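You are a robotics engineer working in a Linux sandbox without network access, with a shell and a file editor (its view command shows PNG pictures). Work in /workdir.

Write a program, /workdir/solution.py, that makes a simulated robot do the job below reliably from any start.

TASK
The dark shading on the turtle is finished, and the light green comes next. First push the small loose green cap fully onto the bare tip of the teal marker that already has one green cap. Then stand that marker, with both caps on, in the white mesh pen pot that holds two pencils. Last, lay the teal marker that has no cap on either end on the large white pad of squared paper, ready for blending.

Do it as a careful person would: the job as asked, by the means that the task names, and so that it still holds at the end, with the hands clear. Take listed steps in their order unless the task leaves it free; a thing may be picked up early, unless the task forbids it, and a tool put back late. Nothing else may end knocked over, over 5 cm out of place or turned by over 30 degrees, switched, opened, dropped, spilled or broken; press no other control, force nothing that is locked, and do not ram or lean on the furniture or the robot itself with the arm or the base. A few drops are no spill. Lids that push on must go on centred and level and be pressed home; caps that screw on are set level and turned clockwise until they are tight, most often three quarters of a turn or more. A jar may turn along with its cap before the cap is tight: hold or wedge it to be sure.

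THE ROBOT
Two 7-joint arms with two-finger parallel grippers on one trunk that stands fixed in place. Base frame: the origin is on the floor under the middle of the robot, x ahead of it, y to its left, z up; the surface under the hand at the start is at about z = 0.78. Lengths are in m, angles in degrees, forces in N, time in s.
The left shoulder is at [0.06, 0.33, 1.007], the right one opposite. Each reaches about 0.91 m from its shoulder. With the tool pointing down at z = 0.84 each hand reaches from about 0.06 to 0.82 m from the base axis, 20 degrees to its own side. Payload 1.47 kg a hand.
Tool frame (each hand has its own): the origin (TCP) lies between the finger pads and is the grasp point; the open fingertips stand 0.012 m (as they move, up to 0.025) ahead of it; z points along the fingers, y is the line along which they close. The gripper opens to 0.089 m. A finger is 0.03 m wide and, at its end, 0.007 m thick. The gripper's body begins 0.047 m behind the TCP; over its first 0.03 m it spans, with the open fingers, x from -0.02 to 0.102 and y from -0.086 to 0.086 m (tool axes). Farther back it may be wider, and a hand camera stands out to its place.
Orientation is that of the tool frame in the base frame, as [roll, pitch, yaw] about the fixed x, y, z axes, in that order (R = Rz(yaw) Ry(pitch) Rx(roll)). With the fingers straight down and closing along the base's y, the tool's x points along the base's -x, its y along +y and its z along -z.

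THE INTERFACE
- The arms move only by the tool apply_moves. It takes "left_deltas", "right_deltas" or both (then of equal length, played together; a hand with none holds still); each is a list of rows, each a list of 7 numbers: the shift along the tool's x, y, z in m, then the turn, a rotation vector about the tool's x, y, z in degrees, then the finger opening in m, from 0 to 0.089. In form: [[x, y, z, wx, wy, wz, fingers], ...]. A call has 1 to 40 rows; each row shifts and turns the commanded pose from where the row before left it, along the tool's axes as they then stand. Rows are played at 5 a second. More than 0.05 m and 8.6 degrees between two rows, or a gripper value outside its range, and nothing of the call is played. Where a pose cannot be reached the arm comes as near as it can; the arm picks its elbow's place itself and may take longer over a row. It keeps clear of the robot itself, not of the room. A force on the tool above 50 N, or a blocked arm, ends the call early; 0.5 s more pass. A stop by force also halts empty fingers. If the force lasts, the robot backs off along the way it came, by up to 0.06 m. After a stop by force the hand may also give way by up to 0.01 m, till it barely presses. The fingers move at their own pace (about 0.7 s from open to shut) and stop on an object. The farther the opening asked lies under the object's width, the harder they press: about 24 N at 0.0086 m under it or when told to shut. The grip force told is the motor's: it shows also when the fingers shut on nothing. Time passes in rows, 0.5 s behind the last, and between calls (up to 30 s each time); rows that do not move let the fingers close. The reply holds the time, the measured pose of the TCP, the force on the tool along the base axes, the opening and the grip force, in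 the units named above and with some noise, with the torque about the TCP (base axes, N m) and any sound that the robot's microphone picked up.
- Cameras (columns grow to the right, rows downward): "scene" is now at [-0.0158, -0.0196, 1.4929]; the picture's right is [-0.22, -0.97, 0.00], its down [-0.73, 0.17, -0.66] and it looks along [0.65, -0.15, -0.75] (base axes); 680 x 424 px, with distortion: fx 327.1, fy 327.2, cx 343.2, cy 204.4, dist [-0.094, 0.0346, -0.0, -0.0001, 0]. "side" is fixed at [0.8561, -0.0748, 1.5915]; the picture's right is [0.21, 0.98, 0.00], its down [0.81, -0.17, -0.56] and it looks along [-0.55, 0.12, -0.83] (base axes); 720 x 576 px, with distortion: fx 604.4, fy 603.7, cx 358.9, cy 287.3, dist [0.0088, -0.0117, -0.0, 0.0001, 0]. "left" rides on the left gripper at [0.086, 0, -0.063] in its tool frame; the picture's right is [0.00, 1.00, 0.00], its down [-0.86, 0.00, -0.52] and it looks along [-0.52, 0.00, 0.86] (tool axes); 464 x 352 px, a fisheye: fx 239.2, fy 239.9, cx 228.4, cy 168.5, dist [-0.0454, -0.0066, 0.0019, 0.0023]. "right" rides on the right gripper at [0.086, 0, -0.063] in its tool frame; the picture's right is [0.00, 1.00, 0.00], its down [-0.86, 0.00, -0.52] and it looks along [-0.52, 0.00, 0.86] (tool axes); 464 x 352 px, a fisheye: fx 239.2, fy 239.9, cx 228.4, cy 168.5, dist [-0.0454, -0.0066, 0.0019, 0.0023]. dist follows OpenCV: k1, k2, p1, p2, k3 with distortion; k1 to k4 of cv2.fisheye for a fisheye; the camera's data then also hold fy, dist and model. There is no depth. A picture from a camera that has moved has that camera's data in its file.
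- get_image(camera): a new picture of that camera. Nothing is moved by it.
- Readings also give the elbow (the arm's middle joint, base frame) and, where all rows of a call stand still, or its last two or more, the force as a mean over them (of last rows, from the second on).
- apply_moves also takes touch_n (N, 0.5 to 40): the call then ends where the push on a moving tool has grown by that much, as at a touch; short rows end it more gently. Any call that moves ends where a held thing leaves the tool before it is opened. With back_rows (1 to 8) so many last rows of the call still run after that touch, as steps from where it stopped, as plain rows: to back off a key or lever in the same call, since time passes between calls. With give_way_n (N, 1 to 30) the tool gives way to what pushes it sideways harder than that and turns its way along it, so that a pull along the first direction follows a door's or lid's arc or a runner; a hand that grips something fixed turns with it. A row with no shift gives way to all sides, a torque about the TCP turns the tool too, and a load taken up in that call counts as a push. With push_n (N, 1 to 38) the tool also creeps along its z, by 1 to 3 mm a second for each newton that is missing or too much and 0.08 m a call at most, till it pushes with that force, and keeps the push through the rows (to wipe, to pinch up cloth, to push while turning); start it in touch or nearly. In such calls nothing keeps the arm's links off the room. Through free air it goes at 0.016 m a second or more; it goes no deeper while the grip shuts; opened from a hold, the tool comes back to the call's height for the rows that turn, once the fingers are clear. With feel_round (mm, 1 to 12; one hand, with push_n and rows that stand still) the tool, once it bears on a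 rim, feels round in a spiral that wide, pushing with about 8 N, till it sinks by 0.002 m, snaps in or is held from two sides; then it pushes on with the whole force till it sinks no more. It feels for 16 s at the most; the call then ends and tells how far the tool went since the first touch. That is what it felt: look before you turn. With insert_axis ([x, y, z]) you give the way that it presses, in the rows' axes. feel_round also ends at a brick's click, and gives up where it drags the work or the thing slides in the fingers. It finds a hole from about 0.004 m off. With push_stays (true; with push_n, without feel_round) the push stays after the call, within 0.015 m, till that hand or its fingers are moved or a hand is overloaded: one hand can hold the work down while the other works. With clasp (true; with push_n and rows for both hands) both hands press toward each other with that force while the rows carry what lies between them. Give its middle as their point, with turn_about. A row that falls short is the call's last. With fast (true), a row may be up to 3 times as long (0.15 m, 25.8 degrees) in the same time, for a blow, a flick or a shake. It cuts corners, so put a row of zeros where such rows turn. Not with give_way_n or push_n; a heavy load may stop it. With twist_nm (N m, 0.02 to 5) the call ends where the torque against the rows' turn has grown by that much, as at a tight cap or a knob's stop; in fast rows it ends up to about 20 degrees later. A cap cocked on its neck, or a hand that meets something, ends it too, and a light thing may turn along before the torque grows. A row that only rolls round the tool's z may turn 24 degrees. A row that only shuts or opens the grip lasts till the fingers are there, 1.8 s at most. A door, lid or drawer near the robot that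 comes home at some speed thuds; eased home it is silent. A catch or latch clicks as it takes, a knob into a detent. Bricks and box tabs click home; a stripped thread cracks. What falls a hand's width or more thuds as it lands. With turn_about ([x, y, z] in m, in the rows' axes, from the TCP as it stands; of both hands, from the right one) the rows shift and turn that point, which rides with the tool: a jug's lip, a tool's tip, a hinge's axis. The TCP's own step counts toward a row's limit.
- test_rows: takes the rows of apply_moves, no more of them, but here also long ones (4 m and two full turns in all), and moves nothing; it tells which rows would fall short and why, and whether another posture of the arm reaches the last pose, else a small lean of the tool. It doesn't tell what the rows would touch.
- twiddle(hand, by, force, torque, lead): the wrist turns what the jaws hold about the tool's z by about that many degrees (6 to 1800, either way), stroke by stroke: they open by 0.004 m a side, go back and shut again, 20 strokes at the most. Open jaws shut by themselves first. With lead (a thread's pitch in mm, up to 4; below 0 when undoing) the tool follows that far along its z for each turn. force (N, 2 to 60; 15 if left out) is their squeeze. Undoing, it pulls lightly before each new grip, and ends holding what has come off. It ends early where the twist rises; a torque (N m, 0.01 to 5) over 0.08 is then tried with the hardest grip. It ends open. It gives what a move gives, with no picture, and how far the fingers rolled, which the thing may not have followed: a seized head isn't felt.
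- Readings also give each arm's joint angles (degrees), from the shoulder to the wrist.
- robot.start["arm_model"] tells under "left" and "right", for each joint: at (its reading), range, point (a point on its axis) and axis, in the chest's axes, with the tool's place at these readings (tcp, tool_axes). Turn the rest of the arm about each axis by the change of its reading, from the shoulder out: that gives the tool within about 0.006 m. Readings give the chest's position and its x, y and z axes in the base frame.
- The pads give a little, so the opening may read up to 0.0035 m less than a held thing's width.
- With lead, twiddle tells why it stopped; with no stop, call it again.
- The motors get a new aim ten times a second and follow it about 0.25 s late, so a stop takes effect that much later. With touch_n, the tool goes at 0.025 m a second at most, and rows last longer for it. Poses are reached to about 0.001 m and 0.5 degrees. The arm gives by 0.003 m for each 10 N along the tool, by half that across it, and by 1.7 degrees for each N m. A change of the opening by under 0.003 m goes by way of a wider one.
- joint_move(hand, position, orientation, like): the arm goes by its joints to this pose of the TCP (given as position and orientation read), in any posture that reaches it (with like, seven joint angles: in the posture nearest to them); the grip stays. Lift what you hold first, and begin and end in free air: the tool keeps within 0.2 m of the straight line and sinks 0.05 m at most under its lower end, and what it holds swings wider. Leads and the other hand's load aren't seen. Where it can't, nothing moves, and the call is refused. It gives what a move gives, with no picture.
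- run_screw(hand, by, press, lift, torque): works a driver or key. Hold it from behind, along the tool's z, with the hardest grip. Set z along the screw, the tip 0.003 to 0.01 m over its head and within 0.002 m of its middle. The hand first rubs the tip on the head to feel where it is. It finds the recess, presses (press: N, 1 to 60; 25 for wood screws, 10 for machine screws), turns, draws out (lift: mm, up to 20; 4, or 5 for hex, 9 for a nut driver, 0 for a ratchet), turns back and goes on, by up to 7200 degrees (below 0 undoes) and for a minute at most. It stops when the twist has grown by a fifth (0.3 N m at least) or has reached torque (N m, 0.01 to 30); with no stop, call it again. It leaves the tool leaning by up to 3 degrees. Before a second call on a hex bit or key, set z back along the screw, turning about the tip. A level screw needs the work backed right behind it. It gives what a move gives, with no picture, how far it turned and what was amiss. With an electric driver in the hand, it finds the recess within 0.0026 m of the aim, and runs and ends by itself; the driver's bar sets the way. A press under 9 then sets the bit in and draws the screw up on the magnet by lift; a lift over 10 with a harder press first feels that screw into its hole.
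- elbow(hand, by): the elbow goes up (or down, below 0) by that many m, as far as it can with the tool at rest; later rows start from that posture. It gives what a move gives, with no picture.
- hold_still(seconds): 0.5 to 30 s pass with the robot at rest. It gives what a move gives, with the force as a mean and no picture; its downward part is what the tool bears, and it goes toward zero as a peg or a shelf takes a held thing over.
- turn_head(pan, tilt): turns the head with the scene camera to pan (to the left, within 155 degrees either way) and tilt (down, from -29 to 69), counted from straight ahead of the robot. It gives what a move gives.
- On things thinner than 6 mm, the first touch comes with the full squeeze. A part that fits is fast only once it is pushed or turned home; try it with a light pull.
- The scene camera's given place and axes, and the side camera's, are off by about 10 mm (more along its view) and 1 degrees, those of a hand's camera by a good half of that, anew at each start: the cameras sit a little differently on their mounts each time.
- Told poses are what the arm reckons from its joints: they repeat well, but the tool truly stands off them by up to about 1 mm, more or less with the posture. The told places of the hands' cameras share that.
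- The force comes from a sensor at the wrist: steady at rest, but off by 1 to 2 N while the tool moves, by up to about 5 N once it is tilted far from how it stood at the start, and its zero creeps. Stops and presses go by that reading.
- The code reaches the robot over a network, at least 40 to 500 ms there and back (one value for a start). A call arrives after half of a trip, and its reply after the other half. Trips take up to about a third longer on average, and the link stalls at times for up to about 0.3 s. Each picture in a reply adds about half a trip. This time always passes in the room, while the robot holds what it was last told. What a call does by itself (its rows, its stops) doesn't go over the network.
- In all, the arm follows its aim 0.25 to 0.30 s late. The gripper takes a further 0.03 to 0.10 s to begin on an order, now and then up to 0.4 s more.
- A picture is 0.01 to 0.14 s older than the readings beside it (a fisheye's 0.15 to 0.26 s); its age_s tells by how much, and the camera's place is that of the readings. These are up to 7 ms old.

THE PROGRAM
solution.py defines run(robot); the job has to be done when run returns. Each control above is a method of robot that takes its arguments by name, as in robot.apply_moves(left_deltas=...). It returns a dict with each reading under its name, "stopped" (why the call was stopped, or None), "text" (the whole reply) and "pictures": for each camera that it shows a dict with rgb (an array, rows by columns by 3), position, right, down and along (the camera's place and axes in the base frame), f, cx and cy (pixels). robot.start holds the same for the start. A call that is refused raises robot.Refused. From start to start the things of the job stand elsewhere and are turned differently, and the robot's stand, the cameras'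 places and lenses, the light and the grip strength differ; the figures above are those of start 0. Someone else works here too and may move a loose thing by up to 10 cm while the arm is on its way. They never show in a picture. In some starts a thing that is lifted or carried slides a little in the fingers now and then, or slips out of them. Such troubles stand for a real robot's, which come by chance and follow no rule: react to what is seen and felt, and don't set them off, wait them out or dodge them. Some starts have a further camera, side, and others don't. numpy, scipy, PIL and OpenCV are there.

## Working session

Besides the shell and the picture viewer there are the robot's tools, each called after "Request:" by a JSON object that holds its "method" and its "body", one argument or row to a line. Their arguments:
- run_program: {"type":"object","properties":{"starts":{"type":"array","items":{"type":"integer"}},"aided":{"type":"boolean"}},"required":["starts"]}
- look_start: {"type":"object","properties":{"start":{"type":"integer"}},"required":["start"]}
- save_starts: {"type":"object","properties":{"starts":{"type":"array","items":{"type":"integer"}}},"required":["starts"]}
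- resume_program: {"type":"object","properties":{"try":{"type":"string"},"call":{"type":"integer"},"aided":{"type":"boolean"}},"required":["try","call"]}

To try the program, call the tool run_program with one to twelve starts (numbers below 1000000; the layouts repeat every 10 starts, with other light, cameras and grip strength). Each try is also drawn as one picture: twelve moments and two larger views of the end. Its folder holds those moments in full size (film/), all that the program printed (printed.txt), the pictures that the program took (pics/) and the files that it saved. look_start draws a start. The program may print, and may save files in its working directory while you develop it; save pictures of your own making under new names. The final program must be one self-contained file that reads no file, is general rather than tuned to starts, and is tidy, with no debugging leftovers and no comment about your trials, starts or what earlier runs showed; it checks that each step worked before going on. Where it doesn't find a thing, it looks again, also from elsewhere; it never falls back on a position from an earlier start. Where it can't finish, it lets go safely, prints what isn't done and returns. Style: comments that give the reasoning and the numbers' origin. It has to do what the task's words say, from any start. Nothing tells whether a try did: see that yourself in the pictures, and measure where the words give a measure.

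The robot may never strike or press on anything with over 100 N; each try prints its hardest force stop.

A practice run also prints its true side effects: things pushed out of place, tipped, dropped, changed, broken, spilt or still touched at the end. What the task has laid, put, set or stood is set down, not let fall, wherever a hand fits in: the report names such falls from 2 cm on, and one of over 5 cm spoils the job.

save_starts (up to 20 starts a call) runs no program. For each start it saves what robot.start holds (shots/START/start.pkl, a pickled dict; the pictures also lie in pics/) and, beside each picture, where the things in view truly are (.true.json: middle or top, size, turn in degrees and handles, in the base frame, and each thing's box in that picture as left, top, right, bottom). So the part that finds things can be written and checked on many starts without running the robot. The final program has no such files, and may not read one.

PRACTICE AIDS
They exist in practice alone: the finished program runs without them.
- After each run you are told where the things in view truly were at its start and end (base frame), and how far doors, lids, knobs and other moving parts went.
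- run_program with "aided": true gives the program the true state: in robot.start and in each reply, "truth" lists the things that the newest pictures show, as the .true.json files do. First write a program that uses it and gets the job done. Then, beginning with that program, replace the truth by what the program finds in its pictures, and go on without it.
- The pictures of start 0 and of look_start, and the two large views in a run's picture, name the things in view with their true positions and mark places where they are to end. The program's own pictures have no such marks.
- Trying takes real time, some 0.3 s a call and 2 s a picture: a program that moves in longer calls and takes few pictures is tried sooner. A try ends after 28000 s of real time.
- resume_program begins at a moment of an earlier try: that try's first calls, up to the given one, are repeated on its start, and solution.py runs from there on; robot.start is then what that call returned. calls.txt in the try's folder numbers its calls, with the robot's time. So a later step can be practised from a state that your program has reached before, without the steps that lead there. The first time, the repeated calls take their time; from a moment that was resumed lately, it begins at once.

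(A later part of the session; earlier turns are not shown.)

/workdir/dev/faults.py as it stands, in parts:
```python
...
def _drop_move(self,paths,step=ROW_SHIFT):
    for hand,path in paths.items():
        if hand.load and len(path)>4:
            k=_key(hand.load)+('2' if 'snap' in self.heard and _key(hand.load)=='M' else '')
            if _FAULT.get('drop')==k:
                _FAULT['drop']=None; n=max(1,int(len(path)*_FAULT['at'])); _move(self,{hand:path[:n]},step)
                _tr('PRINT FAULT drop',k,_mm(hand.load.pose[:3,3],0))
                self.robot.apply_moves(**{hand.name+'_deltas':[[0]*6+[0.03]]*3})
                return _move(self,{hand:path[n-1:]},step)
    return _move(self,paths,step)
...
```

Request:
{"method": "run_program", "body": {
  "starts": [10,14,21,23,28,29],
  "aided": true
}}

```text
start 10: the program ran to its end; ended at 335 s after 140 calls; force stops 0; side effects: none; picture: runs/016_start10/film.png
truly, at the start (base frame, m): dark green marker middle [0.622, 0.178, 0.786], turned -126.0 degrees; pen pot top [0.315, -0.197, 0.784], turned -129.0 degrees; light green marker middle [0.36, 0.115, 0.786], turned 0.0 degrees; grid paper pad middle [0.543, -0.082, 0.782], turned 90.0 degrees; pencil middle [0.308, -0.213, 0.857], turned -129.0 degrees; pencil middle [0.3, -0.207, 0.857], turned -129.0 degrees; pen pot middle [0.315, -0.197, 0.829], turned -129.0 degrees; dark green brush tip cap middle [0.42, -0.08, 0.797], turned -90.0 degrees; dark green fine tip cap middle [0.559, 0.222, 0.787], turned 54.0 degrees; turtle card strip middle [0.549, -0.115, 0.784], its own corners [[0.638, -0.178, 0.784], [0.512, -0.012, 0.784], [0.459, -0.051, 0.784], [0.585, -0.218, 0.784]], 100% lying open; white card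 panel middle [0.548, -0.295, 0.78], its own corners [[0.48, -0.25, 0.78], [0.483, -0.345, 0.78], [0.616, -0.34, 0.78], [0.613, -0.245, 0.78]], 100% lying open; thanks stamp middle [0.645, 0.335, 0.789], turned -82.0 degrees; green card strip middle [0.54, -0.41, 0.78], its own corners [[0.488, -0.375, 0.78], [0.483, -0.435, 0.78], [0.592, -0.445, 0.78], [0.597, -0.385, 0.78]], 100% lying open; stamp scrubber middle [0.525, 0.44, 0.786], turned -88.0 degrees; turtle stamp middle [0.744, 0.071, 0.789], turned -40.0 degrees; square punch lever middle [0.754, -0.3, 0.833], turned to -0.0 degrees (shut 0.0, open 20.0)
truly, at the end (base frame, m): dark green marker middle [0.334, -0.212, 0.878], turned 53.0 degrees; pen pot top [0.315, -0.197, 0.784], turned -129.0 degrees; light green marker middle [0.569, -0.049, 0.79], turned 35.0 degrees; grid paper pad middle [0.543, -0.082, 0.782], turned 90.0 degrees; spray button middle [0.53, 0.575, 0.892], slid to -0.0 (shut 0.0, open 0.006); stamp cleaner spray middle [0.53, 0.575, 0.83], turned -90.0 degrees; dotted embossing plate middle [0.525, -0.575, 0.783], turned -88.0 degrees; gift box lid middle [0.525, 0.74, 0.816], turned -84.0 degrees; stamp scrubber middle [0.525, 0.44, 0.786], turned -88.0 degrees; gift box middle [0.525, 0.74, 0.8], turned -84.0 degrees; dark green brush tip cap middle [0.334, -0.212, 0.925], turned 144.0 degrees; green card strip middle [0.54, -0.41, 0.78], its own corners [[0.488, -0.375, 0.78], [0.483, -0.435, 0.78], [0.592, -0.445, 0.78], [0.597, -0.385, 0.78]], 100% lying open; pencil middle [0.309, -0.213, 0.857], turned -129.0 degrees; pencil middle [0.302, -0.208, 0.857], turned -127.0 degrees; star stamp middle [0.645, 0.505, 0.789], turned -70.0 degrees; dark green fine tip cap middle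 [0.334, -0.212, 0.801], turned -127.0 degrees
truly, parts that move: square punch lever turns from 0 (shut) to 20 (open) degrees: -0 at the start, -0 to -0 on the way, -0 at the end; spray button slides from 0 (shut) to 6 (open) mm: -0 at the start, -0 to -0 on the way, -0 at the end; square punch ram slides from 0 (shut) to 8 (open) mm: -0 at the start, -0 to -0 on the way, -0 at the end; turtle stamp case lid turns from 0 (shut) to 178 (open) degrees: -0 at the start, -0 to -0 on the way, -0 at the end
While capping the marker: the loose cap slipped out of the fingers.
While capping the marker: the loose cap slipped out of the fingers.
The job is done.

start 14: the program ran to its end; ended at 425 s after 161 calls; force stops 0; side effects: none; picture: runs/016_start14/film.png
truly, at the start (base frame, m): dark green marker middle [0.722, 0.228, 0.786], turned -126.0 degrees; pen pot top [0.378, -0.079, 0.784], turned -62.0 degrees; light green marker middle [0.46, 0.165, 0.786], turned 0.0 degrees; grid paper pad middle [0.65, -0.008, 0.782], turned -92.0 degrees; pencil middle [0.381, -0.096, 0.857], turned -61.0 degrees; pencil middle [0.391, -0.091, 0.857], turned -62.0 degrees; pen pot middle [0.378, -0.079, 0.829], turned -62.0 degrees; dark green fine tip cap middle [0.659, 0.272, 0.787], turned 54.0 degrees; stamp scrubber middle [0.625, 0.49, 0.786], turned -88.0 degrees; thanks stamp middle [0.745, 0.385, 0.789], turned -82.0 degrees; dark green brush tip cap middle [0.52, -0.03, 0.797], turned -90.0 degrees; spray button middle [0.63, 0.625, 0.892], slid to -0.0 (shut 0.0, open 0.006); flower stamp middle [0.75, 0.475, 0.789], turned -100.0 degrees; stamp cleaner spray middle [0.63, 0.625, 0.83], turned -90.0 degrees; star stamp middle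 [0.745, 0.555, 0.789], turned -70.0 degrees; white card panel middle [0.648, -0.245, 0.78], its own corners [[0.58, -0.2, 0.78], [0.583, -0.295, 0.78], [0.716, -0.29, 0.78], [0.713, -0.195, 0.78]], 100% lying open
truly, at the end (base frame, m): dark green marker middle [0.398, -0.07, 0.878], turned -154.0 degrees; pen pot top [0.378, -0.079, 0.784], turned -62.0 degrees; light green marker middle [0.602, -0.014, 0.79], turned 33.0 degrees; grid paper pad middle [0.65, -0.008, 0.782], turned -92.0 degrees; spray button middle [0.63, 0.625, 0.892], slid to -0.0 (shut 0.0, open 0.006); stamp cleaner spray middle [0.63, 0.625, 0.83], turned -90.0 degrees; dotted embossing plate middle [0.625, -0.525, 0.783], turned -88.0 degrees; stamp scrubber middle [0.625, 0.49, 0.786], turned -88.0 degrees
truly, parts that move: spray button slides from 0 (shut) to 6 (open) mm: -0 at the start, -0 to -0 on the way, -0 at the end; square punch ram slides from 0 (shut) to 8 (open) mm: -0 at the start, -0 to -0 on the way, -0 at the end; square punch lever turns from 0 (shut) to 20 (open) degrees: -0 at the start, -0 to -0 on the way, -0 at the end; turtle stamp case lid turns from 0 (shut) to 178 (open) degrees: -0 at the start, -0 to -0 on the way, -0 at the end
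While capping the marker: the marker with the green cap slipped out of the fingers.
While capping the marker: the fingers missed the loose cap.
The job is done.

start 21: the program ran to its end; ended at 300 s after 117 calls; force stops 0; side effects: none; picture: runs/016_start21/film.png
truly, at the start (base frame, m): dark green marker middle [0.672, 0.228, 0.786], turned -126.0 degrees; pen pot top [0.402, -0.113, 0.784], turned -4.0 degrees; light green marker middle [0.41, 0.165, 0.786], turned 0.0 degrees; grid paper pad middle [0.612, -0.093, 0.782], turned -88.0 degrees; pencil middle [0.419, -0.109, 0.857], turned -4.0 degrees; pencil middle [0.418, -0.119, 0.857], turned -3.0 degrees; pen pot middle [0.402, -0.113, 0.829], turned -4.0 degrees; dark green brush tip cap middle [0.47, -0.03, 0.797], turned -90.0 degrees; turtle card strip middle [0.605, -0.061, 0.784], its own corners [[0.513, -0.001, 0.784], [0.646, -0.162, 0.784], [0.697, -0.12, 0.784], [0.564, 0.041, 0.784]], 100% lying open; white card panel middle [0.598, -0.245, 0.78], its own corners [[0.53, -0.2, 0.78], [0.533, -0.295, 0.78], [0.666, -0.29, 0.78], [0.663, -0.195, 0.78]], 100% lying open; dark green fine tip cap middle [0.609, 0.272, 0.787], turned 54.0 degrees; green card strip middle [0.59, -0.36, 0.78], its own corners [[0.538, -0.325, 0.78], [0.533, -0.385, 0.78], [0.642, -0.395, 0.78], [0.647, -0.335, 0.78]], 100% lying open; stamp scrubber middle [0.575, 0.49, 0.786], turned -88.0 degrees; square punch lever middle [0.804, -0.25, 0.833], turned to -0.0 degrees (shut 0.0, open 20.0); thanks stamp middle [0.695, 0.385, 0.789], turned -82.0 degrees; square punch middle [0.805, -0.25, 0.803], turned -90.0 degrees
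truly, at the end (base frame, m): dark green marker middle [0.397, -0.136, 0.878], turned -51.0 degrees; light green marker middle [0.56, -0.098, 0.79], turned 33.0 degrees; grid paper pad middle [0.612, -0.093, 0.782], turned -88.0 degrees; spray button middle [0.58, 0.625, 0.892], slid to -0.0 (shut 0.0, open 0.006); stamp cleaner spray middle [0.58, 0.625, 0.83], turned -90.0 degrees; dotted embossing plate middle [0.575, -0.525, 0.783], turned -88.0 degrees; stamp scrubber middle [0.575, 0.49, 0.786], turned -88.0 degrees; gift box lid middle [0.575, 0.79, 0.816], turned -84.0 degrees; gift box middle [0.575, 0.79, 0.8], turned -84.0 degrees
truly, parts that move: square punch lever turns from 0 (shut) to 20 (open) degrees: -0 at the start, -0 to -0 on the way, -0 at the end; spray button slides from 0 (shut) to 6 (open) mm: -0 at the start, -0 to -0 on the way, -0 at the end; square punch ram slides from 0 (shut) to 8 (open) mm: -0 at the start, -0 to -0 on the way, -0 at the end; turtle stamp case lid turns from 0 (shut) to 178 (open) degrees: -0 at the start, -0 to -0 on the way, -0 at the end
While capping the marker: the loose cap slipped out of the fingers.
The job is done.

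start 23: the program ran to its end; ended at 685 s after 288 calls; force stops 0; side effects: none; picture: runs/016_start23/film.png
truly, at the start (base frame, m): dark green marker middle [0.672, 0.278, 0.786], turned -126.0 degrees; pen pot top [0.467, -0.246, 0.784], turned -1.0 degrees; light green marker middle [0.41, 0.215, 0.786], turned 0.0 degrees; grid paper pad middle [0.604, 0.0, 0.782], turned -3.0 degrees; pencil middle [0.484, -0.241, 0.857], turned -2.0 degrees; pencil middle [0.483, -0.252, 0.857], turned -1.0 degrees; spray button middle [0.58, 0.675, 0.892], slid to -0.0 (shut 0.0, open 0.006); pen pot middle [0.467, -0.246, 0.829], turned -1.0 degrees; dark green brush tip cap middle [0.47, 0.02, 0.797], turned -90.0 degrees; stamp cleaner spray middle [0.58, 0.675, 0.83], turned -90.0 degrees; stamp scrubber middle [0.575, 0.54, 0.786], turned -88.0 degrees; turtle card strip middle [0.571, -0.004, 0.784], its own corners [[0.502, -0.09, 0.784], [0.676, 0.026, 0.784], [0.639, 0.082, 0.784], [0.466, -0.035, 0.784]], 100% lying open; white card panel middle [0.598, -0.195, 0.78], its own corners [[0.53, -0.15, 0.78], [0.533, -0.245, 0.78], [0.666, -0.24, 0.78], [0.663, -0.145, 0.78]], 100% lying open; gift box lid middle [0.575, 0.84, 0.816], turned -84.0 degrees; gift box middle [0.575, 0.84, 0.8], turned -84.0 degrees; green card strip middle [0.59, -0.31, 0.78], its own corners [[0.538, -0.275, 0.78], [0.533, -0.335, 0.78], [0.642, -0.345, 0.78], [0.647, -0.285, 0.78]], 100% lying open
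truly, at the end (base frame, m): dark green marker middle [0.456, 0.039, 0.786], turned -90.0 degrees; pen pot top [0.467, -0.246, 0.784], turned -1.0 degrees; light green marker middle [0.409, 0.216, 0.786], turned -3.0 degrees; grid paper pad middle [0.604, 0.0, 0.782], turned -3.0 degrees; spray button middle [0.58, 0.675, 0.892], slid to -0.0 (shut 0.0, open 0.006); stamp cleaner spray middle [0.58, 0.675, 0.83], turned -90.0 degrees; stamp scrubber middle [0.575, 0.54, 0.786], turned -88.0 degrees; dotted embossing plate middle [0.575, -0.475, 0.783], turned -88.0 degrees; pencil middle [0.483, -0.252, 0.857], turned -1.0 degrees; pencil middle [0.484, -0.241, 0.857], turned -2.0 degrees; pen pot middle [0.467, -0.246, 0.829], turned -1.0 degrees; gift box lid middle [0.575, 0.84, 0.816], turned -84.0 degrees
truly, parts that move: spray button slides from 0 (shut) to 6 (open) mm: -0 at the start, -0 to -0 on the way, -0 at the end; square punch ram slides from 0 (shut) to 8 (open) mm: -0 at the start, -0 to -0 on the way, -0 at the end; square punch lever turns from 0 (shut) to 20 (open) degrees: -0 at the start, -0 to -0 on the way, -0 at the end; turtle stamp case lid turns from 0 (shut) to 178 (open) degrees: -0 at the start, -0 to -0 on the way, -0 at the end
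While capping the marker: the loose cap slipped out of the fingers.
While capping the marker: the left hand can't take the loose cap where it is.
While capping the marker: the left hand can't take the loose cap where it is.
While capping the marker: the left hand can't take the loose cap where it is.
While capping the marker: the left hand can't take the loose cap where it is.
While capping the marker: the left hand can't take the loose cap where it is.
While capping the marker: the left hand can't take the loose cap where it is.
While capping the marker: the left hand can't take the loose cap where it is.
While capping the marker: the left hand can't take the loose cap where it is.
While capping the marker: the left hand can't take the loose cap where it is.
While capping the marker: the left hand can't take the loose cap where it is.
While capping the marker: the left hand can't take the loose cap where it is.
Not done: capping the marker, standing it in the pot, laying the other marker on the pad.

start 28: the program ran to its end; ended at 340 s after 136 calls; force stops 0; side effects: none; picture: runs/016_start28/film.png
truly, at the start (base frame, m): dark green marker middle [0.722, 0.178, 0.786], turned -126.0 degrees; pen pot top [0.497, -0.145, 0.784], turned 6.0 degrees; light green marker middle [0.46, 0.115, 0.786], turned 0.0 degrees; grid paper pad middle [0.696, -0.008, 0.782], turned -92.0 degrees; pencil middle [0.513, -0.138, 0.857], turned 6.0 degrees; pencil middle [0.514, -0.149, 0.857], turned 6.0 degrees; pen pot middle [0.497, -0.145, 0.829], turned 6.0 degrees; dark green brush tip cap middle [0.52, -0.08, 0.797], turned -90.0 degrees; spray button middle [0.63, 0.575, 0.892], slid to -0.0 (shut 0.0, open 0.006); stamp cleaner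 spray middle [0.63, 0.575, 0.83], turned -90.0 degrees; gift box lid middle [0.625, 0.74, 0.816], turned -84.0 degrees; gift box middle [0.625, 0.74, 0.8], turned -84.0 degrees; white card panel middle [0.648, -0.295, 0.78], its own corners [[0.58, -0.25, 0.78], [0.583, -0.345, 0.78], [0.716, -0.34, 0.78], [0.713, -0.245, 0.78]], 100% lying open
truly, at the end (base frame, m): dark green marker middle [0.491, -0.122, 0.848], turned 6.0 degrees; pen pot top [0.497, -0.145, 0.784], turned 6.0 degrees; light green marker middle [0.653, -0.018, 0.79], turned 37.0 degrees; grid paper pad middle [0.696, -0.008, 0.782], turned -92.0 degrees; spray button middle [0.63, 0.575, 0.892], slid to -0.0 (shut 0.0, open 0.006); stamp cleaner spray middle [0.63, 0.575, 0.83], turned -90.0 degrees; dotted embossing plate middle [0.625, -0.575, 0.783], turned -88.0 degrees; gift box lid middle [0.625, 0.74, 0.816], turned -84.0 degrees; stamp scrubber middle [0.625, 0.44, 0.786], turned -88.0 degrees; gift box middle [0.625, 0.74, 0.8], turned -84.0 degrees
truly, parts that move: spray button slides from 0 (shut) to 6 (open) mm: -0 at the start, -0 to -0 on the way, -0 at the end; square punch ram slides from 0 (shut) to 8 (open) mm: -0 at the start, -0 to -0 on the way, -0 at the end; square punch lever turns from 0 (shut) to 20 (open) degrees: -0 at the start, -0 to -0 on the way, -0 at the end; turtle stamp case lid turns from 0 (shut) to 178 (open) degrees: -0 at the start, -0 to -0 on the way, -0 at the end
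While capping the marker: the cap didn't snap on.
While standing it in the pot: the marker with the green cap slipped out of the fingers.
The job is done.

start 29: the program ran to its end; ended at 265 s after 112 calls; force stops 0; side effects: none; picture: runs/016_start29/film.png
truly, at the start (base frame, m): dark green marker middle [0.622, 0.178, 0.786], turned -126.0 degrees; pen pot top [0.291, -0.125, 0.784], turned -154.0 degrees; light green marker middle [0.36, 0.115, 0.786], turned 0.0 degrees; grid paper pad middle [0.546, -0.04, 0.782], turned 6.0 degrees; pencil middle [0.278, -0.137, 0.857], turned -155.0 degrees; pencil middle [0.274, -0.127, 0.857], turned -154.0 degrees; dark green brush tip cap middle [0.42, -0.08, 0.797], turned -90.0 degrees; pen pot middle [0.291, -0.125, 0.829], turned -154.0 degrees; dark green fine tip cap middle [0.559, 0.222, 0.787], turned 54.0 degrees; turtle card strip middle [0.514, -0.049, 0.784], its own corners [[0.46, -0.145, 0.784], [0.613, -0.002, 0.784], [0.568, 0.046, 0.784], [0.415, -0.097, 0.784]], 100% lying open; white card panel middle [0.548, -0.295, 0.78], its own corners [[0.48, -0.25, 0.78], [0.483, -0.345, 0.78], [0.616, -0.34, 0.78], [0.613, -0.245, 0.78]], 100% lying open; thanks stamp middle [0.645, 0.335, 0.789], turned -82.0 degrees; stamp scrubber middle [0.525, 0.44, 0.786], turned -88.0 degrees; green card strip middle [0.54, -0.41, 0.78], its own corners [[0.488, -0.375, 0.78], [0.483, -0.435, 0.78], [0.592, -0.445, 0.78], [0.597, -0.385, 0.78]], 100% lying open; square punch ram middle [0.728, -0.3, 0.814], slid to -0.0 (shut 0.0, open 0.008); flower stamp middle [0.65, 0.425, 0.789], turned -100.0 degrees
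truly, at the end (base frame, m): dark green marker middle [0.299, -0.143, 0.878], turned -66.0 degrees; pen pot top [0.291, -0.125, 0.784], turned -154.0 degrees; light green marker middle [0.582, -0.06, 0.79], turned -44.0 degrees; grid paper pad middle [0.546, -0.04, 0.782], turned 6.0 degrees; spray button middle [0.53, 0.575, 0.892], slid to -0.0 (shut 0.0, open 0.006); stamp cleaner spray middle [0.53, 0.575, 0.83], turned -90.0 degrees; dotted embossing plate middle [0.525, -0.575, 0.783], turned -88.0 degrees; gift box lid middle [0.525, 0.74, 0.816], turned -84.0 degrees; stamp scrubber middle [0.525, 0.44, 0.786], turned -88.0 degrees; gift box middle [0.525, 0.74, 0.8], turned -84.0 degrees; green card strip middle [0.54, -0.41, 0.78], its own corners [[0.488, -0.375, 0.78], [0.483, -0.435, 0.78], [0.592, -0.445, 0.78], [0.597, -0.385, 0.78]], 100% lying open; star stamp middle [0.645, 0.505, 0.789], turned -70.0 degrees
truly, parts that move: square punch ram slides from 0 (shut) to 8 (open) mm: -0 at the start, -0 to -0 on the way, -0 at the end; spray button slides from 0 (shut) to 6 (open) mm: -0 at the start, -0 to -0 on the way, -0 at the end; square punch lever turns from 0 (shut) to 20 (open) degrees: -0 at the start, -0 to -0 on the way, -0 at the end; turtle stamp case lid turns from 0 (shut) to 178 (open) degrees: -0 at the start, -0 to -0 on the way, -0 at the end
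While capping the marker: the marker with the green cap slipped out of the fingers.
The job is done.
```

```bash
cd /workdir && grep -E "FAULT" runs/016_*/trace.txt | sed 's/runs.016_//; s/.trace.txt//; s/PRINT FAULT//' | tr '\n' ';'; echo; grep -A26 "FAULT drop" runs/016_start23/trace.txt | cut -c1-120; echo; grep -B9 "didn't snap" runs/016_start28/trace.txt | cut -c1-175; echo;  grep -B6 "fingers missed" runs/016_start14/trace.txt | cut -c1-130
```

```text
start10:41 t83  drop C [421.0,-79.0,823.0];start10:88 t179  shift pot [-59.0,-52.0,0.0];start14:40 t97  drop M [616.0,78.0,858.0];start14:141 t363  shift pad [37.0,91.0,0.0];start21:26 t56  shift M [-30.0,-34.0,0.0];start21:43 t93  drop C [496.0,-32.0,863.0];start23:28 t60  shift M [16.0,65.0,0.0];start23:46 t95  drop C [487.0,60.0,870.0];start28:74 t180  drop M2 [469.0,3.0,1047.0];start28:122 t309  shift pad [-40.0,30.0,0.0];start29:46 t116  drop M [521.0,-7.0,870.0];start29:97 t230  shift pad [61.0,-33.0,0.0];
46 t95 PRINT FAULT drop C [487.0,60.0,870.0]
48 t99 PRINT While capping the marker: the loose cap slipped out of the fingers.
50 t102 sight C True [(1.22,-0.0),(0.61,0.0)] [437.0,169.0,787.0] err[0.7,0.8,-0.1] 0deg unclear 
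51 t106 withdraw left
53 t109 sight C True [(1.2,0.6),(1.2,0.61)] [438.0,166.0,787.0] err[1.5,-1.7,-0.1] 1deg unclear 
55 t114 sight C True [(1.21,0.58),(1.2,0.59)] [436.0,167.0,787.0] err[-0.2,-1.0,-0.1] 0deg  
56 t114 hold  M slid[0.1,-0.2,-2.2] -0.4d err[0.2,1.3,3.2] 1deg
58 t123 withdraw right
60 t131 feel left 2.5 True left 10.3  [0.1, 0.1, 0.5]
61 t132 fingers left 0.025 0.0252
62 t134 PRINT While capping the marker: the left hand can't take the loose cap where it is.
64 t137 sight C True [(1.18,0.0),(0.58,0.0)] [436.0,169.0,787.0] err[0.5,0.9,-0.1] 0deg unclear 
66 t142 sight C True [(1.19,0.56),(1.19,0.55)] [438.0,170.0,787.0] err[2.1,1.9,-0.1] 0deg unclear 
69 t148 sight C True [(1.21,0.57),(1.21,0.57)] [439.0,168.0,787.0] err[3.0,0.0,-0.1] 1deg unclear 
71 t151 sight M True [(0.85,-0.0),(0.31,0.0)] [440.0,40.0,787.0] err[1.2,0.2,0.4] 1deg  
73 t159 sight M True [(0.93,0.42),(0.93,0.42)] [441.0,40.0,787.0] err[2.1,0.2,0.5] 1deg  
75 t165 feel left 3 False left 0.7  [-0.2, -0.3, 0.1]
77 t167 fingers left 0 0.0136
79 t169 hold  M slid[-0.4,-0.4,-2.5] 0.0d err[1.3,0.5,3.1] 0deg
81 t175 feel left 2.5 True left 10.8  [0.4, 0.3, 0.8]
82 t176 fingers left 0.025 0.0252
83 t178 PRINT While capping the marker: the left hand can't take the loose cap where it is.
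85 t181 sight C True [(1.19,-0.0),(0.65,0.0)] [437.0,168.0,787.0] err[0.9,0.2,-0.1] 1deg unclear 
87 t184 sight C True [(1.18,0.59),(1.17,0.59)] [438.0,169.0,787.0] err[1.7,0.8,-0.1] 0deg unclear 
91 t197 sight C True [(1.18,0.58),(1.19,0.57)] [438.0,169.0,787.0] err[2.4,0.8,-0.1] 0deg unclear 
93 t200 sight M True [(0.83,-0.0),(0.3,0.0)] [439.0,40.0,787.0] err[1.0,0.6,0.4] 0deg  
95 t208 sight M True [(0.92,0.41),(0.23,0.13)] [440.0,40.0,787.0] err[1.4,0.6,0.5] 0deg  

36 t85 sight C True [(0.89,0.46),(0.89,0.46)] [521.0,-81.0,797.0] err[0.5,-1.2,-0.2] 0deg  
36 t85 sight pot True [(0.67,0.35)] [498.0,-146.0,828.0] err[0.8,-1.3,-0.2] 0deg  
38 t92 feel right 3 False left 1.0  [-0.3, 0.4, 0.9]
40 t94 fingers right 0 0.0135
41 t96 meeting left ('[420.0,180.0,930.0]', [0.0, -0.71, 0.71]) cpu0.7
47 t107 hold  M slid[-0.8,-0.4,0.0] -1.7d err[0.4,-0.0,-0.2] 1deg C slid[0.8,0.8,-1.0] -4.9d err[1.0,-1.1,0.0] 88deg | miss[-2.7,-2.7,61.9] 5.3d
50 t109 hold  M slid[-0.8,0.1,0.5] 0.1d err[-0.1,0.1,-1.0] 1deg C slid[0.8,-0.7,-0.3] -0.2d err[1.5,-1.0,0.3] 87deg | miss[-1.9,0.3,36.3] 0.5d
53 t111 hold  M slid[0.1,-0.1,-0.1] 0.1d err[0.2,0.1,-0.9] 1deg C slid[0.1,0.2,0.2] -1.0d err[1.5,-0.8,0.7] 85deg | miss[1.1,-0.4,34.4] 0.9d
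55 t116 feel right 3 True left 16.3 gap [-1.8,-0.6,12.6] [0.5, -0.3, 1.0]
58 t155 PRINT While capping the marker: the cap didn't snap on.

82 t222 withdraw left
84 t227 sight C True [(0.95,-0.0),(0.3,0.0)] [320.0,41.0,798.0] err[-0.5,1.2,0.1] 0deg  
86 t231 sight C True [(0.97,0.47),(0.59,0.14)] [320.0,41.0,798.0] err[-0.7,0.9,0.1] 0deg  
89 t241 feel right 3 False left 0.5  [0.0, 0.0, 0.1]
91 t243 fingers right 0 0.0184
92 t245 fingers right 0.034 0.034
93 t247 PRINT While capping the marker: the fingers missed the loose cap.
```

```bash
cd /workdir && wc -l src/* && cat src/g_job.py
```

```text
  184 src/a_geom.py
  195 src/b_cam.py
  314 src/c_things.py
   75 src/d_see.py
  266 src/e_arm.py
  222 src/f_find.py
  408 src/g_job.py
 1664 total


# ---------------------------------------------------------------- the job

STAND_OFF = 0.07  # from this far before a grasp the hand's camera has the thing in the middle of its picture
APART = 0.06  # between the marker's shoulder and the cap's mouth when they first meet: 0.03 m from the tip


class Job:
    def __init__(self, robot):
        self.marker = Pen("the marker with the green cap", FINE_CAP + BARREL + BRUSH_END)
        self.bare = Pen("the marker without caps", FINE_END + BARREL + BRUSH_END)
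        self.cap, self.pot, self.pad = Cap("the loose cap"), Pot("the pen pot"), Pad("the pad")
        self.rig = Rig(robot, [self.marker, self.bare, self.cap, self.pot, self.pad])
        self.finder = Finder(self.rig)

    # ------------------------------------------------------------ picking up

    def grasps(self, pen):
        """Tool poses that take hold of a pen or cap where it is, and how awkward each hold is."""
        origin, axis, side = pen.pose[:3, 3], pen.pose[:3, 2], pen.pose[:3, 1]
        options = []  # (where the fingertips end, the line they close along, lean toward the camera's side, cost)
        if abs(axis[2]) > 0.7:
            # It stands. The fingers take the upper half, so the cameras see the half with the mouth;
            # if the mouth is up, only fingers that come from the side leave it free.
            top = apply(pen.pose, [0, 0, max(pen.ends, key=lambda z: z * axis[2])])
            leans = (0, 15, 30, 45, 60) if axis[2] > 0 else (60,)
            options = [(top - EZ * 0.019, apply(turn(EZ, spin), side), lean, lean / 60) for spin in (0, 90, 180, 270) for lean in leans]
        else:
            across = unit(np.cross(axis, EZ))  # puts the camera on the side that the axis points to
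            if pen is self.cap:  # leaning toward the mouth leaves room for the other hand
                spots = [(0.024, -1, lean, abs(lean - 35) / 20) for lean in (35, 20, 5)] + [(0.024, 1, -20, 1.5)]
            elif pen is self.bare:
                spots = [(-BARREL_LENGTH / 2 + by, way, lean, abs(lean) / 30 + abs(by) * 50)
                         for by in (0, 0.025, -0.025) for way in (1, -1) for lean in (0, 15, 30, -10)]
            elif self.snapped():  # by an end, leaning so that the gripper stays above the pot's rim
                spots = [(z, way, lean, (45 - lean) / 20) for z, way in ((0.014, -1), (-0.014 - BARREL_LENGTH, 1)) for lean in (45, 30, 15)]
            else:  # near the tip, yet far enough that the fingers don't hide it
                spots = [(-0.034 - by, way, lean, abs(lean) / 30 + (way < 0) * 4 + by * 70)
                         for by in (0, 0.03) for way in (1, -1) for lean in (0, 15, 30, -10)]
            for z, way, lean, cost in spots:
                # The lower corner of a finger ends 2 mm above what the thing lies on.
                tips = origin + axis * z + EZ * (0.002 - HALF + 0.013 * abs(np.sin(np.radians(lean))))
                options.append((tips, across * way, lean, cost))
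        poses = [frame(tips, -EZ, y) @ turn(EY, lean) @ shift(-EZ * FINGERTIP) for tips, y, lean, _ in options]
        return np.array(poses), np.array([option[3] for option in options], float)

    def best_grasp(self, hand, pen, then=()):
        """The best grasp for this hand and its cost; then are poses of which the thing is to reach one."""
        rig = self.rig
        poses, cost = self.grasps(pen)
        before, others = poses @ shift(-EZ * STAND_OFF), rig.obstacles(pen)
        room = np.minimum(gaps(move_balls(poses, gripper_balls(GAPE)), others), gaps(move_balls(before, gripper_balls(OPEN)), others))
        cost += hand.strain(poses) + rig.effort(hand, before) + crowding(room)
        if len(then):
            cost += [min(10, hand.strain(then @ inverse(pen.pose) @ T).min()) for T in poses]
        return poses[cost.argmin()], cost.min()

    def pick_up(self, hand, pen, then=()):
        rig, finder = self.rig, self.finder
        seen = False
        for _ in range(6):
            finder.need(pen)
            grasp, cost = self.best_grasp(hand, pen, then)
            if np.isinf(cost):
                pen.lose()
                raise Mishap(f"the {hand.name} hand can't take {pen.name} where it is")
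            above = grasp @ shift(-EZ * STAND_OFF)
            far, angle = difference(hand.pose, above)
            if seen and far < 0.02:
                break
            hand.opening = OPEN
            rig.go(hand, above)
            seen = finder.find_again(pen, hand)
        else:
            raise Mishap(f"{pen.name} doesn't stay in view")
        hand.opening = GAPE
        if angle > 25:
            rig.go(hand, above)
        rig.move({hand: [above, grasp @ shift(-EZ * 0.035)]})
        if rig.feel(hand, [grasp], 3):
            rig.move({hand: [shift(EZ * 0.001) @ hand.pose]})
        # The fingers shut only if they are down and the thing is still between them.
        if difference(hand.pose, grasp)[0] < 0.005 and finder.still_there(pen, hand):
            rig.set_fingers(hand, 0)
            if abs(hand.width - 2 * HALF) < 0.003:
                hand.load, hand.hold, pen.views = pen, centred(inverse(hand.pose) @ pen.pose), []
                lifted = shift(EZ * 0.004) @ hand.pose
                rig.move({hand: [lifted, lifted @ shift(-EZ * 0.04)]}, step=0.015)
                return
            rig.set_fingers(hand, GAPE)
        pen.lose()
        rig.move({hand: [above]})
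        raise Mishap(f"the fingers missed {pen.name}")

    def fetch(self, hand, pen, then=()):
        """Gets a thing into this hand, by way of the other one and the table if it is out of reach."""
        if hand.load is pen:
            return
        other = self.rig.other(hand)
        if other.load is pen:
            self.put_down(other)
        self.put_down(hand)
        self.finder.need(pen)
        if np.isinf(self.best_grasp(hand, pen)[1]):
            self.put_down(other)
            self.pick_up(other, pen)
            self.put_down(other)
        self.pick_up(hand, pen, then)

    def take(self, pen, then):
        """The hand that holds a pen, after picking it up with the one that suits where it is to go."""
        hand = self.rig.hand_with(pen)
        if not hand:
            self.finder.need(pen)
            hand = min(self.rig.hands, key=lambda hand: self.best_grasp(hand, pen, then)[1])
            self.fetch(hand, pen, then)
        return hand

    # ------------------------------------------------------------ setting down

    def best_place(self, hand, places, cost, height):
        """Of poses for the held thing, the tool pose for the one that suits the hand best, coming from
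        this height above it; None if it reaches none."""
        rig, poses = self.rig, places @ inverse(hand.hold)
        fingers = move_balls(poses, gripper_balls(AJAR))
        cost = cost + hand.strain(poses) + rig.effort(hand, shift(EZ * height) @ poses) + crowding(gaps(fingers, rig.obstacles()))
        cost[lowest(fingers) < rig.table - 0.005] = np.inf
        return poses[cost.argmin()] if np.isfinite(cost.min()) else None

    def let_go(self, hand):
        """Opens just enough and draws the fingers straight back."""
        hand.load = None
        self.rig.set_fingers(hand, AJAR)
        self.rig.move({hand: [hand.pose @ shift(-EZ * STAND_OFF)]}, step=0.015)

    def set_down(self, hand, goal):
        """Lowers the held thing until it bears on something, and lets go if that is about at goal."""
        start, name = hand.pose, hand.load.name
        # The force reading wavers while the arm moves, so only a second early stop counts.
        for _ in range(2):
            self.rig.feel(hand, [shift(-EZ * 0.008) @ goal], 2.5)
            if hand.pose[2, 3] - goal[2, 3] < 0.007:
                return self.let_go(hand)
        self.rig.move({hand: [start]}, step=0.01)
        raise Mishap(f"{name} met something on its way down")

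    def put_down(self, hand):
        """Sets what the hand holds on a free spot of the table which both hands reach."""
        if not hand.load:
            return
        rig, pen, places = self.rig, hand.load, []
        self.finder.measure_holds([hand])
        for x, y, yaw in itertools.product((0.32, 0.38, 0.44), np.arange(-0.14, 0.23, 0.06), np.arange(0, 360, 45)):
            # A marker that is held by an end has to slant, or the gripper would meet the table.
            for roll, slant in itertools.product((0, 90, 180, 270), (0, 0.22, -0.22)):
                middle = [x, y, rig.table + HALF + abs(slant) * np.ptp(pen.ends) / 2]
                places.append(frame(middle, heading(yaw) + EZ * slant, EZ) @ turn(EZ, roll) @ shift(-pen.middle))
            if pen is self.cap:  # best on its mouth, since that is how it is best taken
                places.append(frame([x, y, rig.table], EZ, heading(yaw)))
        places = np.array(places)
        rise = np.abs(places[:, 2, 2])
        cost = 5 * np.abs(places[:, 1, 3] - 0.04) + np.where(rise > 0.9, -1, 30 * rise)
        cost += crowding(gaps(move_balls(places, pen.own_balls()), rig.obstacles()) - 0.05)
        goal = self.best_place(hand, places, cost, 0.03)
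        if goal is None:
            raise Mishap(f"there is no place to put {pen.name} down")
        rig.go(hand, shift(EZ * 0.03) @ goal)
        self.set_down(hand, goal)
        pen.lose()  # it may have rolled or tipped as it was let go

    def deliver(self, pen, target, places, height):
        """Takes a marker to a height above one of the places() at a target, looks again from there at
        the target and at how the fingers hold the marker by now, and sets it down."""
        rig, finder = self.rig, self.finder
        finder.need(target)
        hand, seen, missed_at = self.take(pen, places()[0]), False, np.inf
        for _ in range(6):
            finder.need(target)
            goal = self.best_place(hand, *places(), height)
            if goal is None:
                self.put_down(hand)
                target.lose()
                raise Mishap(f"the {hand.name} hand can't get {pen.name} to {target.name} as it holds it")
            above = shift(EZ * height) @ goal
            far, angle = difference(hand.pose, above)
            if seen and far < 0.012 and angle < 8:
                rig.move({hand: [above]})
                return self.set_down(hand, goal)
            rig.go(hand, above)
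            finder.check_holds([hand])
            # A target that was missed from here, and then found unmoved, just doesn't show to this camera.
            seen = np.linalg.norm(target.pose[:3, 3] - missed_at) < 0.005 or finder.find_again(target, hand)
            if not seen:
                missed_at = target.last[:3, 3]
        raise Mishap(f"{target.name} doesn't stay in view")

    # ------------------------------------------------------------ step 1: the cap

    def take_marker_and_cap(self):
        """The hand that holds the marker and the one that holds the cap, after fetching both."""
        rig, marker, cap = self.rig, self.marker, self.cap
        for thing in (self.pot, self.bare, cap, marker):
            self.finder.need(thing)
        # The capper should be on the pot's side: its hold at the marker's very end is the one that can stand it there.
        holder = rig.hands[0 if marker.pose[1, 3] - cap.pose[1, 3] - 2 * self.pot.pose[1, 3] > 0 else 1]
        if rig.hand_with(marker) or rig.hand_with(cap):
            holder = rig.hand_with(marker) or rig.other(rig.hand_with(cap))
        capper = rig.other(holder)
        # Passing one thing over may take the other out of its hand.
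        for hand, pen in ((holder, marker), (capper, cap), (holder, marker)):
            self.fetch(hand, pen)
        if capper.load is not cap:
            raise Mishap("the cap had to be put down to pass the marker over")
        return holder, capper

    def meeting(self, holder, capper):
        """Where the marker is best held out and how the cap is turned about it, or None."""
        rig = self.rig
        places = np.array([frame([x, y, rig.table + z], heading(way) * np.cos(rise) + EZ * np.sin(rise), heading(way + 90)) @ turn(EZ, roll)
                           for x, y, z in itertools.product((0.42, 0.50), (-0.08, 0.02, 0.10, 0.18), (0.11, 0.15))
                           for way in capper.side * np.array([60, 90, 120]) for rise in np.radians([0, 15, 30, 45])
                           for roll in (0, 40, -40, 180, 220, 140)])

        def cost(hand, poses):
            stack = move_balls(poses, hand.own_balls())
            room = np.minimum(gaps(stack, rig.obstacles()) - 0.02, lowest(stack) - rig.table - CLUTTER - 0.005)
            return rig.effort(hand, poses) + crowding(room) + 0.3 * np.arccos(np.clip(-poses[:, 2, 2], -1, 1)) ** 2

        first = cost(holder, places @ inverse(holder.hold)) + 3 * places[:, 2, 3]  # low, so that nothing can fall far
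        best, fingers, options = np.argsort(first)[:400], gripper_balls(2 * HALF), []
        for roll in (turn(EZ, degrees) for degrees in (0, 90, 180, 270)):
            between = holder.hold @ roll @ inverse(capper.hold)
            barrel = move_balls(holder.hold, self.marker.own_balls()[:-4])
            room = gaps(move_balls([between], fingers), np.vstack([fingers, barrel]))[0]
            # With the two pairs of fingers crosswise, each camera sees the error that the other can't.
            total = first[best] + crowding(room) + 2 * abs(between[1, 1])
            total += np.mean([cost(capper, places[best] @ shift(EZ * gap) @ roll @ inverse(capper.hold)) for gap in (0, APART)], 0)
            options += [(each, place, roll) for each, place in zip(total, places[best]) if np.isfinite(each)]
        for _, place, roll in sorted(options, key=lambda option: option[0])[:40]:
            poses = {holder: [place @ inverse(holder.hold)], capper: [place @ roll @ inverse(capper.hold)]}
            if all(gaps(a.arm_balls(poses[a]), b.balls(poses[b])[0]) > 0.02 for a, b in itertools.permutations(poses)):
                return place, roll
        return None

    def meet(self, holder, capper):
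        """Holds the marker out, and the cap a little way before its tip."""
        rig, plan = self.rig, self.meeting(holder, capper)
        if plan is None:
            self.put_down(capper)
            self.put_down(holder)
            raise Mishap("tip and cap can't be brought together as they are held")
        place, roll = plan
        capper.hold = capper.hold @ inverse(roll)  # a cap is the same from its four sides
        goals = {capper: place @ shift(EZ * APART) @ inverse(capper.hold), holder: place @ inverse(holder.hold)}
        if any(far > 0.02 or angle > 10 for far, angle in (difference(hand.pose, goal) for hand, goal in goals.items())):
            rig.go(capper, goals[capper], 0.02)
            rig.go(holder, place @ shift(-EZ * 0.03) @ inverse(holder.hold), 0.01)
            rig.go(capper, goals[capper], 0.01)
        if any(difference(hand.pose, goal)[0] > 0.04 for hand, goal in goals.items()):
            raise Mishap("the hands are in each other's way")
        rig.move({hand: [goal] for hand, goal in goals.items()}, step=0.015)

    def ahead(self, capper, gap):
        """The capper's pose that puts the cap's mouth on the marker's axis, this far before its shoulder."""
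        return self.marker.pose @ shift(EZ * gap) @ inverse(capper.hold)

    def gap(self):
        return (inverse(self.marker.pose) @ self.cap.pose)[2, 3]

    def line_up(self, holder, capper):
        """Looks and corrects till the cap is just before the tip."""
        for _ in range(4):
            self.finder.check_holds([holder, capper])
            goal = self.ahead(capper, TIP_LENGTH + 0.006)
            far, angle = difference(self.cap.pose, goal @ capper.hold)
            self.rig.move({capper: [goal]}, step=0.01)
            if far < 0.002 and angle < 3:
                break

    def snapped(self):
        """Whether the cap is home: it snaps as it takes, and pops if it comes off again."""
        return self.rig.heard.rfind("snap") > self.rig.heard.rfind("pop")

    def push_on(self, capper):
        """Slides the cap over the tip and presses it home, which takes about 11 N."""
        rig = self.rig
        rig.feel(capper, [self.ahead(capper, TIP_LENGTH), self.ahead(capper, -0.004)], 3)  # the arms give a little
        gap = self.gap()
        # A cap that is 1.5 mm or more off catches on the cone behind the tip; feeling round finds the way on.
        for force in (14, 20):
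            if gap < 0.02 and not self.snapped():
                rig.call("apply_moves", **{capper.name + "_deltas": [[0] * 7] * 2},
                         push_n=force, feel_round=3, insert_axis=(-capper.hold[:3, 2]).tolist())
        if not self.snapped():
            rig.move({capper: [self.ahead(capper, TIP_LENGTH), self.ahead(capper, APART)]}, step=0.005)
            if abs(gap - TIP_LENGTH) < 0.004:  # the tip met the cap's closed end
                capper.hold = capper.hold @ shift(EZ * CAP_LENGTH) @ turn(EY, 180)
            raise Mishap("the cap didn't snap on")

    def cap_marker(self):
        rig = self.rig
        if not self.snapped():
            holder, capper = self.take_marker_and_cap()
            self.meet(holder, capper)
            self.line_up(holder, capper)
            self.push_on(capper)
        # From now on they are one thing, which stays with the hand that has the cap.
        self.marker.parts = FINE_CAP + BARREL + CAP_PARTS
        rig.things = [thing for thing in rig.things if thing is not self.cap]
        holder, capper = rig.hand_with(self.marker), rig.hand_with(self.cap)
        if capper:
            capper.load = self.marker
            if holder:
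                self.let_go(holder)
            self.finder.measure_holds([capper], rig.hands)

    # ------------------------------------------------------------ step 2: the pot

    def places_in_pot(self):
        """Poses of the marker upright in the pot, in the room on either side of the pencils, and their costs."""
        pot, (low, high) = self.pot, self.marker.ends
        if not pot.pencils:
            pot.lose()
            raise Mishap("the pencils in the pot don't show")
        spots = (heading(np.arange(0, 360, 10))[:, None] * np.arange(0.012, 0.028, 0.002)[:, None]).reshape(-1, 3)
        room = POT_RADIUS - np.linalg.norm(spots, axis=1)
        for foot, top in pot.pencils:
            room = np.minimum(room, to_segment(spots, foot * [1, 1, 0], top * [1, 1, 0]) - PENCIL_RADIUS)
        along = unit((pot.pencils[0][1] - pot.pencils[0][0]) * [1, 1, 0])
        side = np.cross(EZ, along)
        places, cost = [], []
        for way in (1, -1):
            best = np.argmax(np.where(spots @ side * way > 0, room - 0.05 * np.abs(spots @ along), -1))
            for up, spin in itertools.product((1, -1), range(0, 360, 45)):
                foot = spots[best] + EZ * (POT_FLOOR + (-low if up > 0 else high))
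                places.append(pot.pose @ frame(foot, EZ * up, apply(turn(EZ, spin), side)))
                cost.append((0.016 - room[best]) / 0.005 + 0.3 * (spin % 90 > 0))
        return np.array(places), np.array(cost)

    def stand_marker(self):
        marker, pot = self.marker, self.pot
        self.finder.need(pot)
        # A marker that was last known near the pot may be in it already.
        if marker.pose is None and np.linalg.norm((marker.clue - pot.pose[:3, 3])[:2]) < 0.12 and self.finder.stands_in(marker, pot):
            return
        self.deliver(marker, pot, self.places_in_pot, POT_HEIGHT + 0.012)
        if not self.finder.stands_in(marker, pot):
            marker.lose()
            raise Mishap("the marker isn't seen standing in the pot")

    # ------------------------------------------------------------ step 3: the pad

    def places_on_pad(self):
        """Poses of the marker flat on the pad, and a cost for coming near its edges or the card."""
        pad, z = self.pad, np.linspace(*self.bare.ends, 9)
        grid = np.arange(-0.08, 0.081, 0.005)
        x, y, yaw = [a.ravel() for a in np.meshgrid(grid, grid, np.arange(0, 180, 5))]
        points = np.column_stack([x, y, 0 * x])[:, None] + heading(yaw)[:, None] * (z - z.mean())[:, None]
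        room = edge = PAD_SIDE / 2 - np.abs(points).max((1, 2))
        if pad.card is not None:
            outside = np.abs(apply(inverse(pad.card), points)[..., :2]) - [CARD_LENGTH / 2, CARD_WIDTH / 2]
            room = np.minimum(edge, outside.max(2).min(1) - HALF)
        cost = np.where(edge > 0.008, (room.max() - room) / 0.005 + np.hypot(x, y) * 5, np.inf)
        best = np.argsort(cost)[:40]
        places = [pad.pose @ frame([x[i], y[i], HALF], heading(yaw[i] + flip), EZ) @ turn(EZ, roll) @ shift(-self.bare.middle)
                  for i in best for flip in (0, 180) for roll in (0, 90, 180, 270)]
        return np.array(places), np.repeat(cost[best], 8)

    def lay_marker(self):
        self.deliver(self.bare, self.pad, self.places_on_pad, 0.09)
        if not self.finder.lies_on(self.bare, self.pad):
            raise Mishap("the marker isn't seen lying on the pad")

    # ------------------------------------------------------------ all of it

    def start_afresh(self):
        """Empties both hands and takes them to rest, each as far as it goes."""
        for action, hand in itertools.product((self.put_down, self.rig.withdraw), self.rig.hands):
            try:
                action(hand)
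            except Mishap as mishap:
                print("While clearing the hands:", mishap)

    def carry_out(self):
        rig = self.rig
        steps = [("getting the cameras ready", self.finder.get_ready), ("capping the marker", self.cap_marker),
                 ("standing it in the pot", self.stand_marker), ("laying the other marker on the pad", self.lay_marker)]
        searches = 0
        while steps and rig.mishaps < 12 and searches < 3:
            try:
                for hand in sorted(rig.hands, key=lambda hand: bool(hand.load)):
                    if hand.tangled:
                        rig.untangle(hand)
                steps[0][1]()
                steps, rig.mishaps = steps[1:], 0
            except Mishap as mishap:
                print(f"While {steps[0][0]}: {mishap}.")
                rig.mishaps += 1
                searches += isinstance(mishap, Missing)
                if rig.mishaps % 4 == 0:
                    self.start_afresh()
        self.start_afresh()
        print("Not done: " + ", ".join(name for name, _ in steps) + "." if steps else "The job is done.")


def run(robot):
    Job(robot).carry_out()
```

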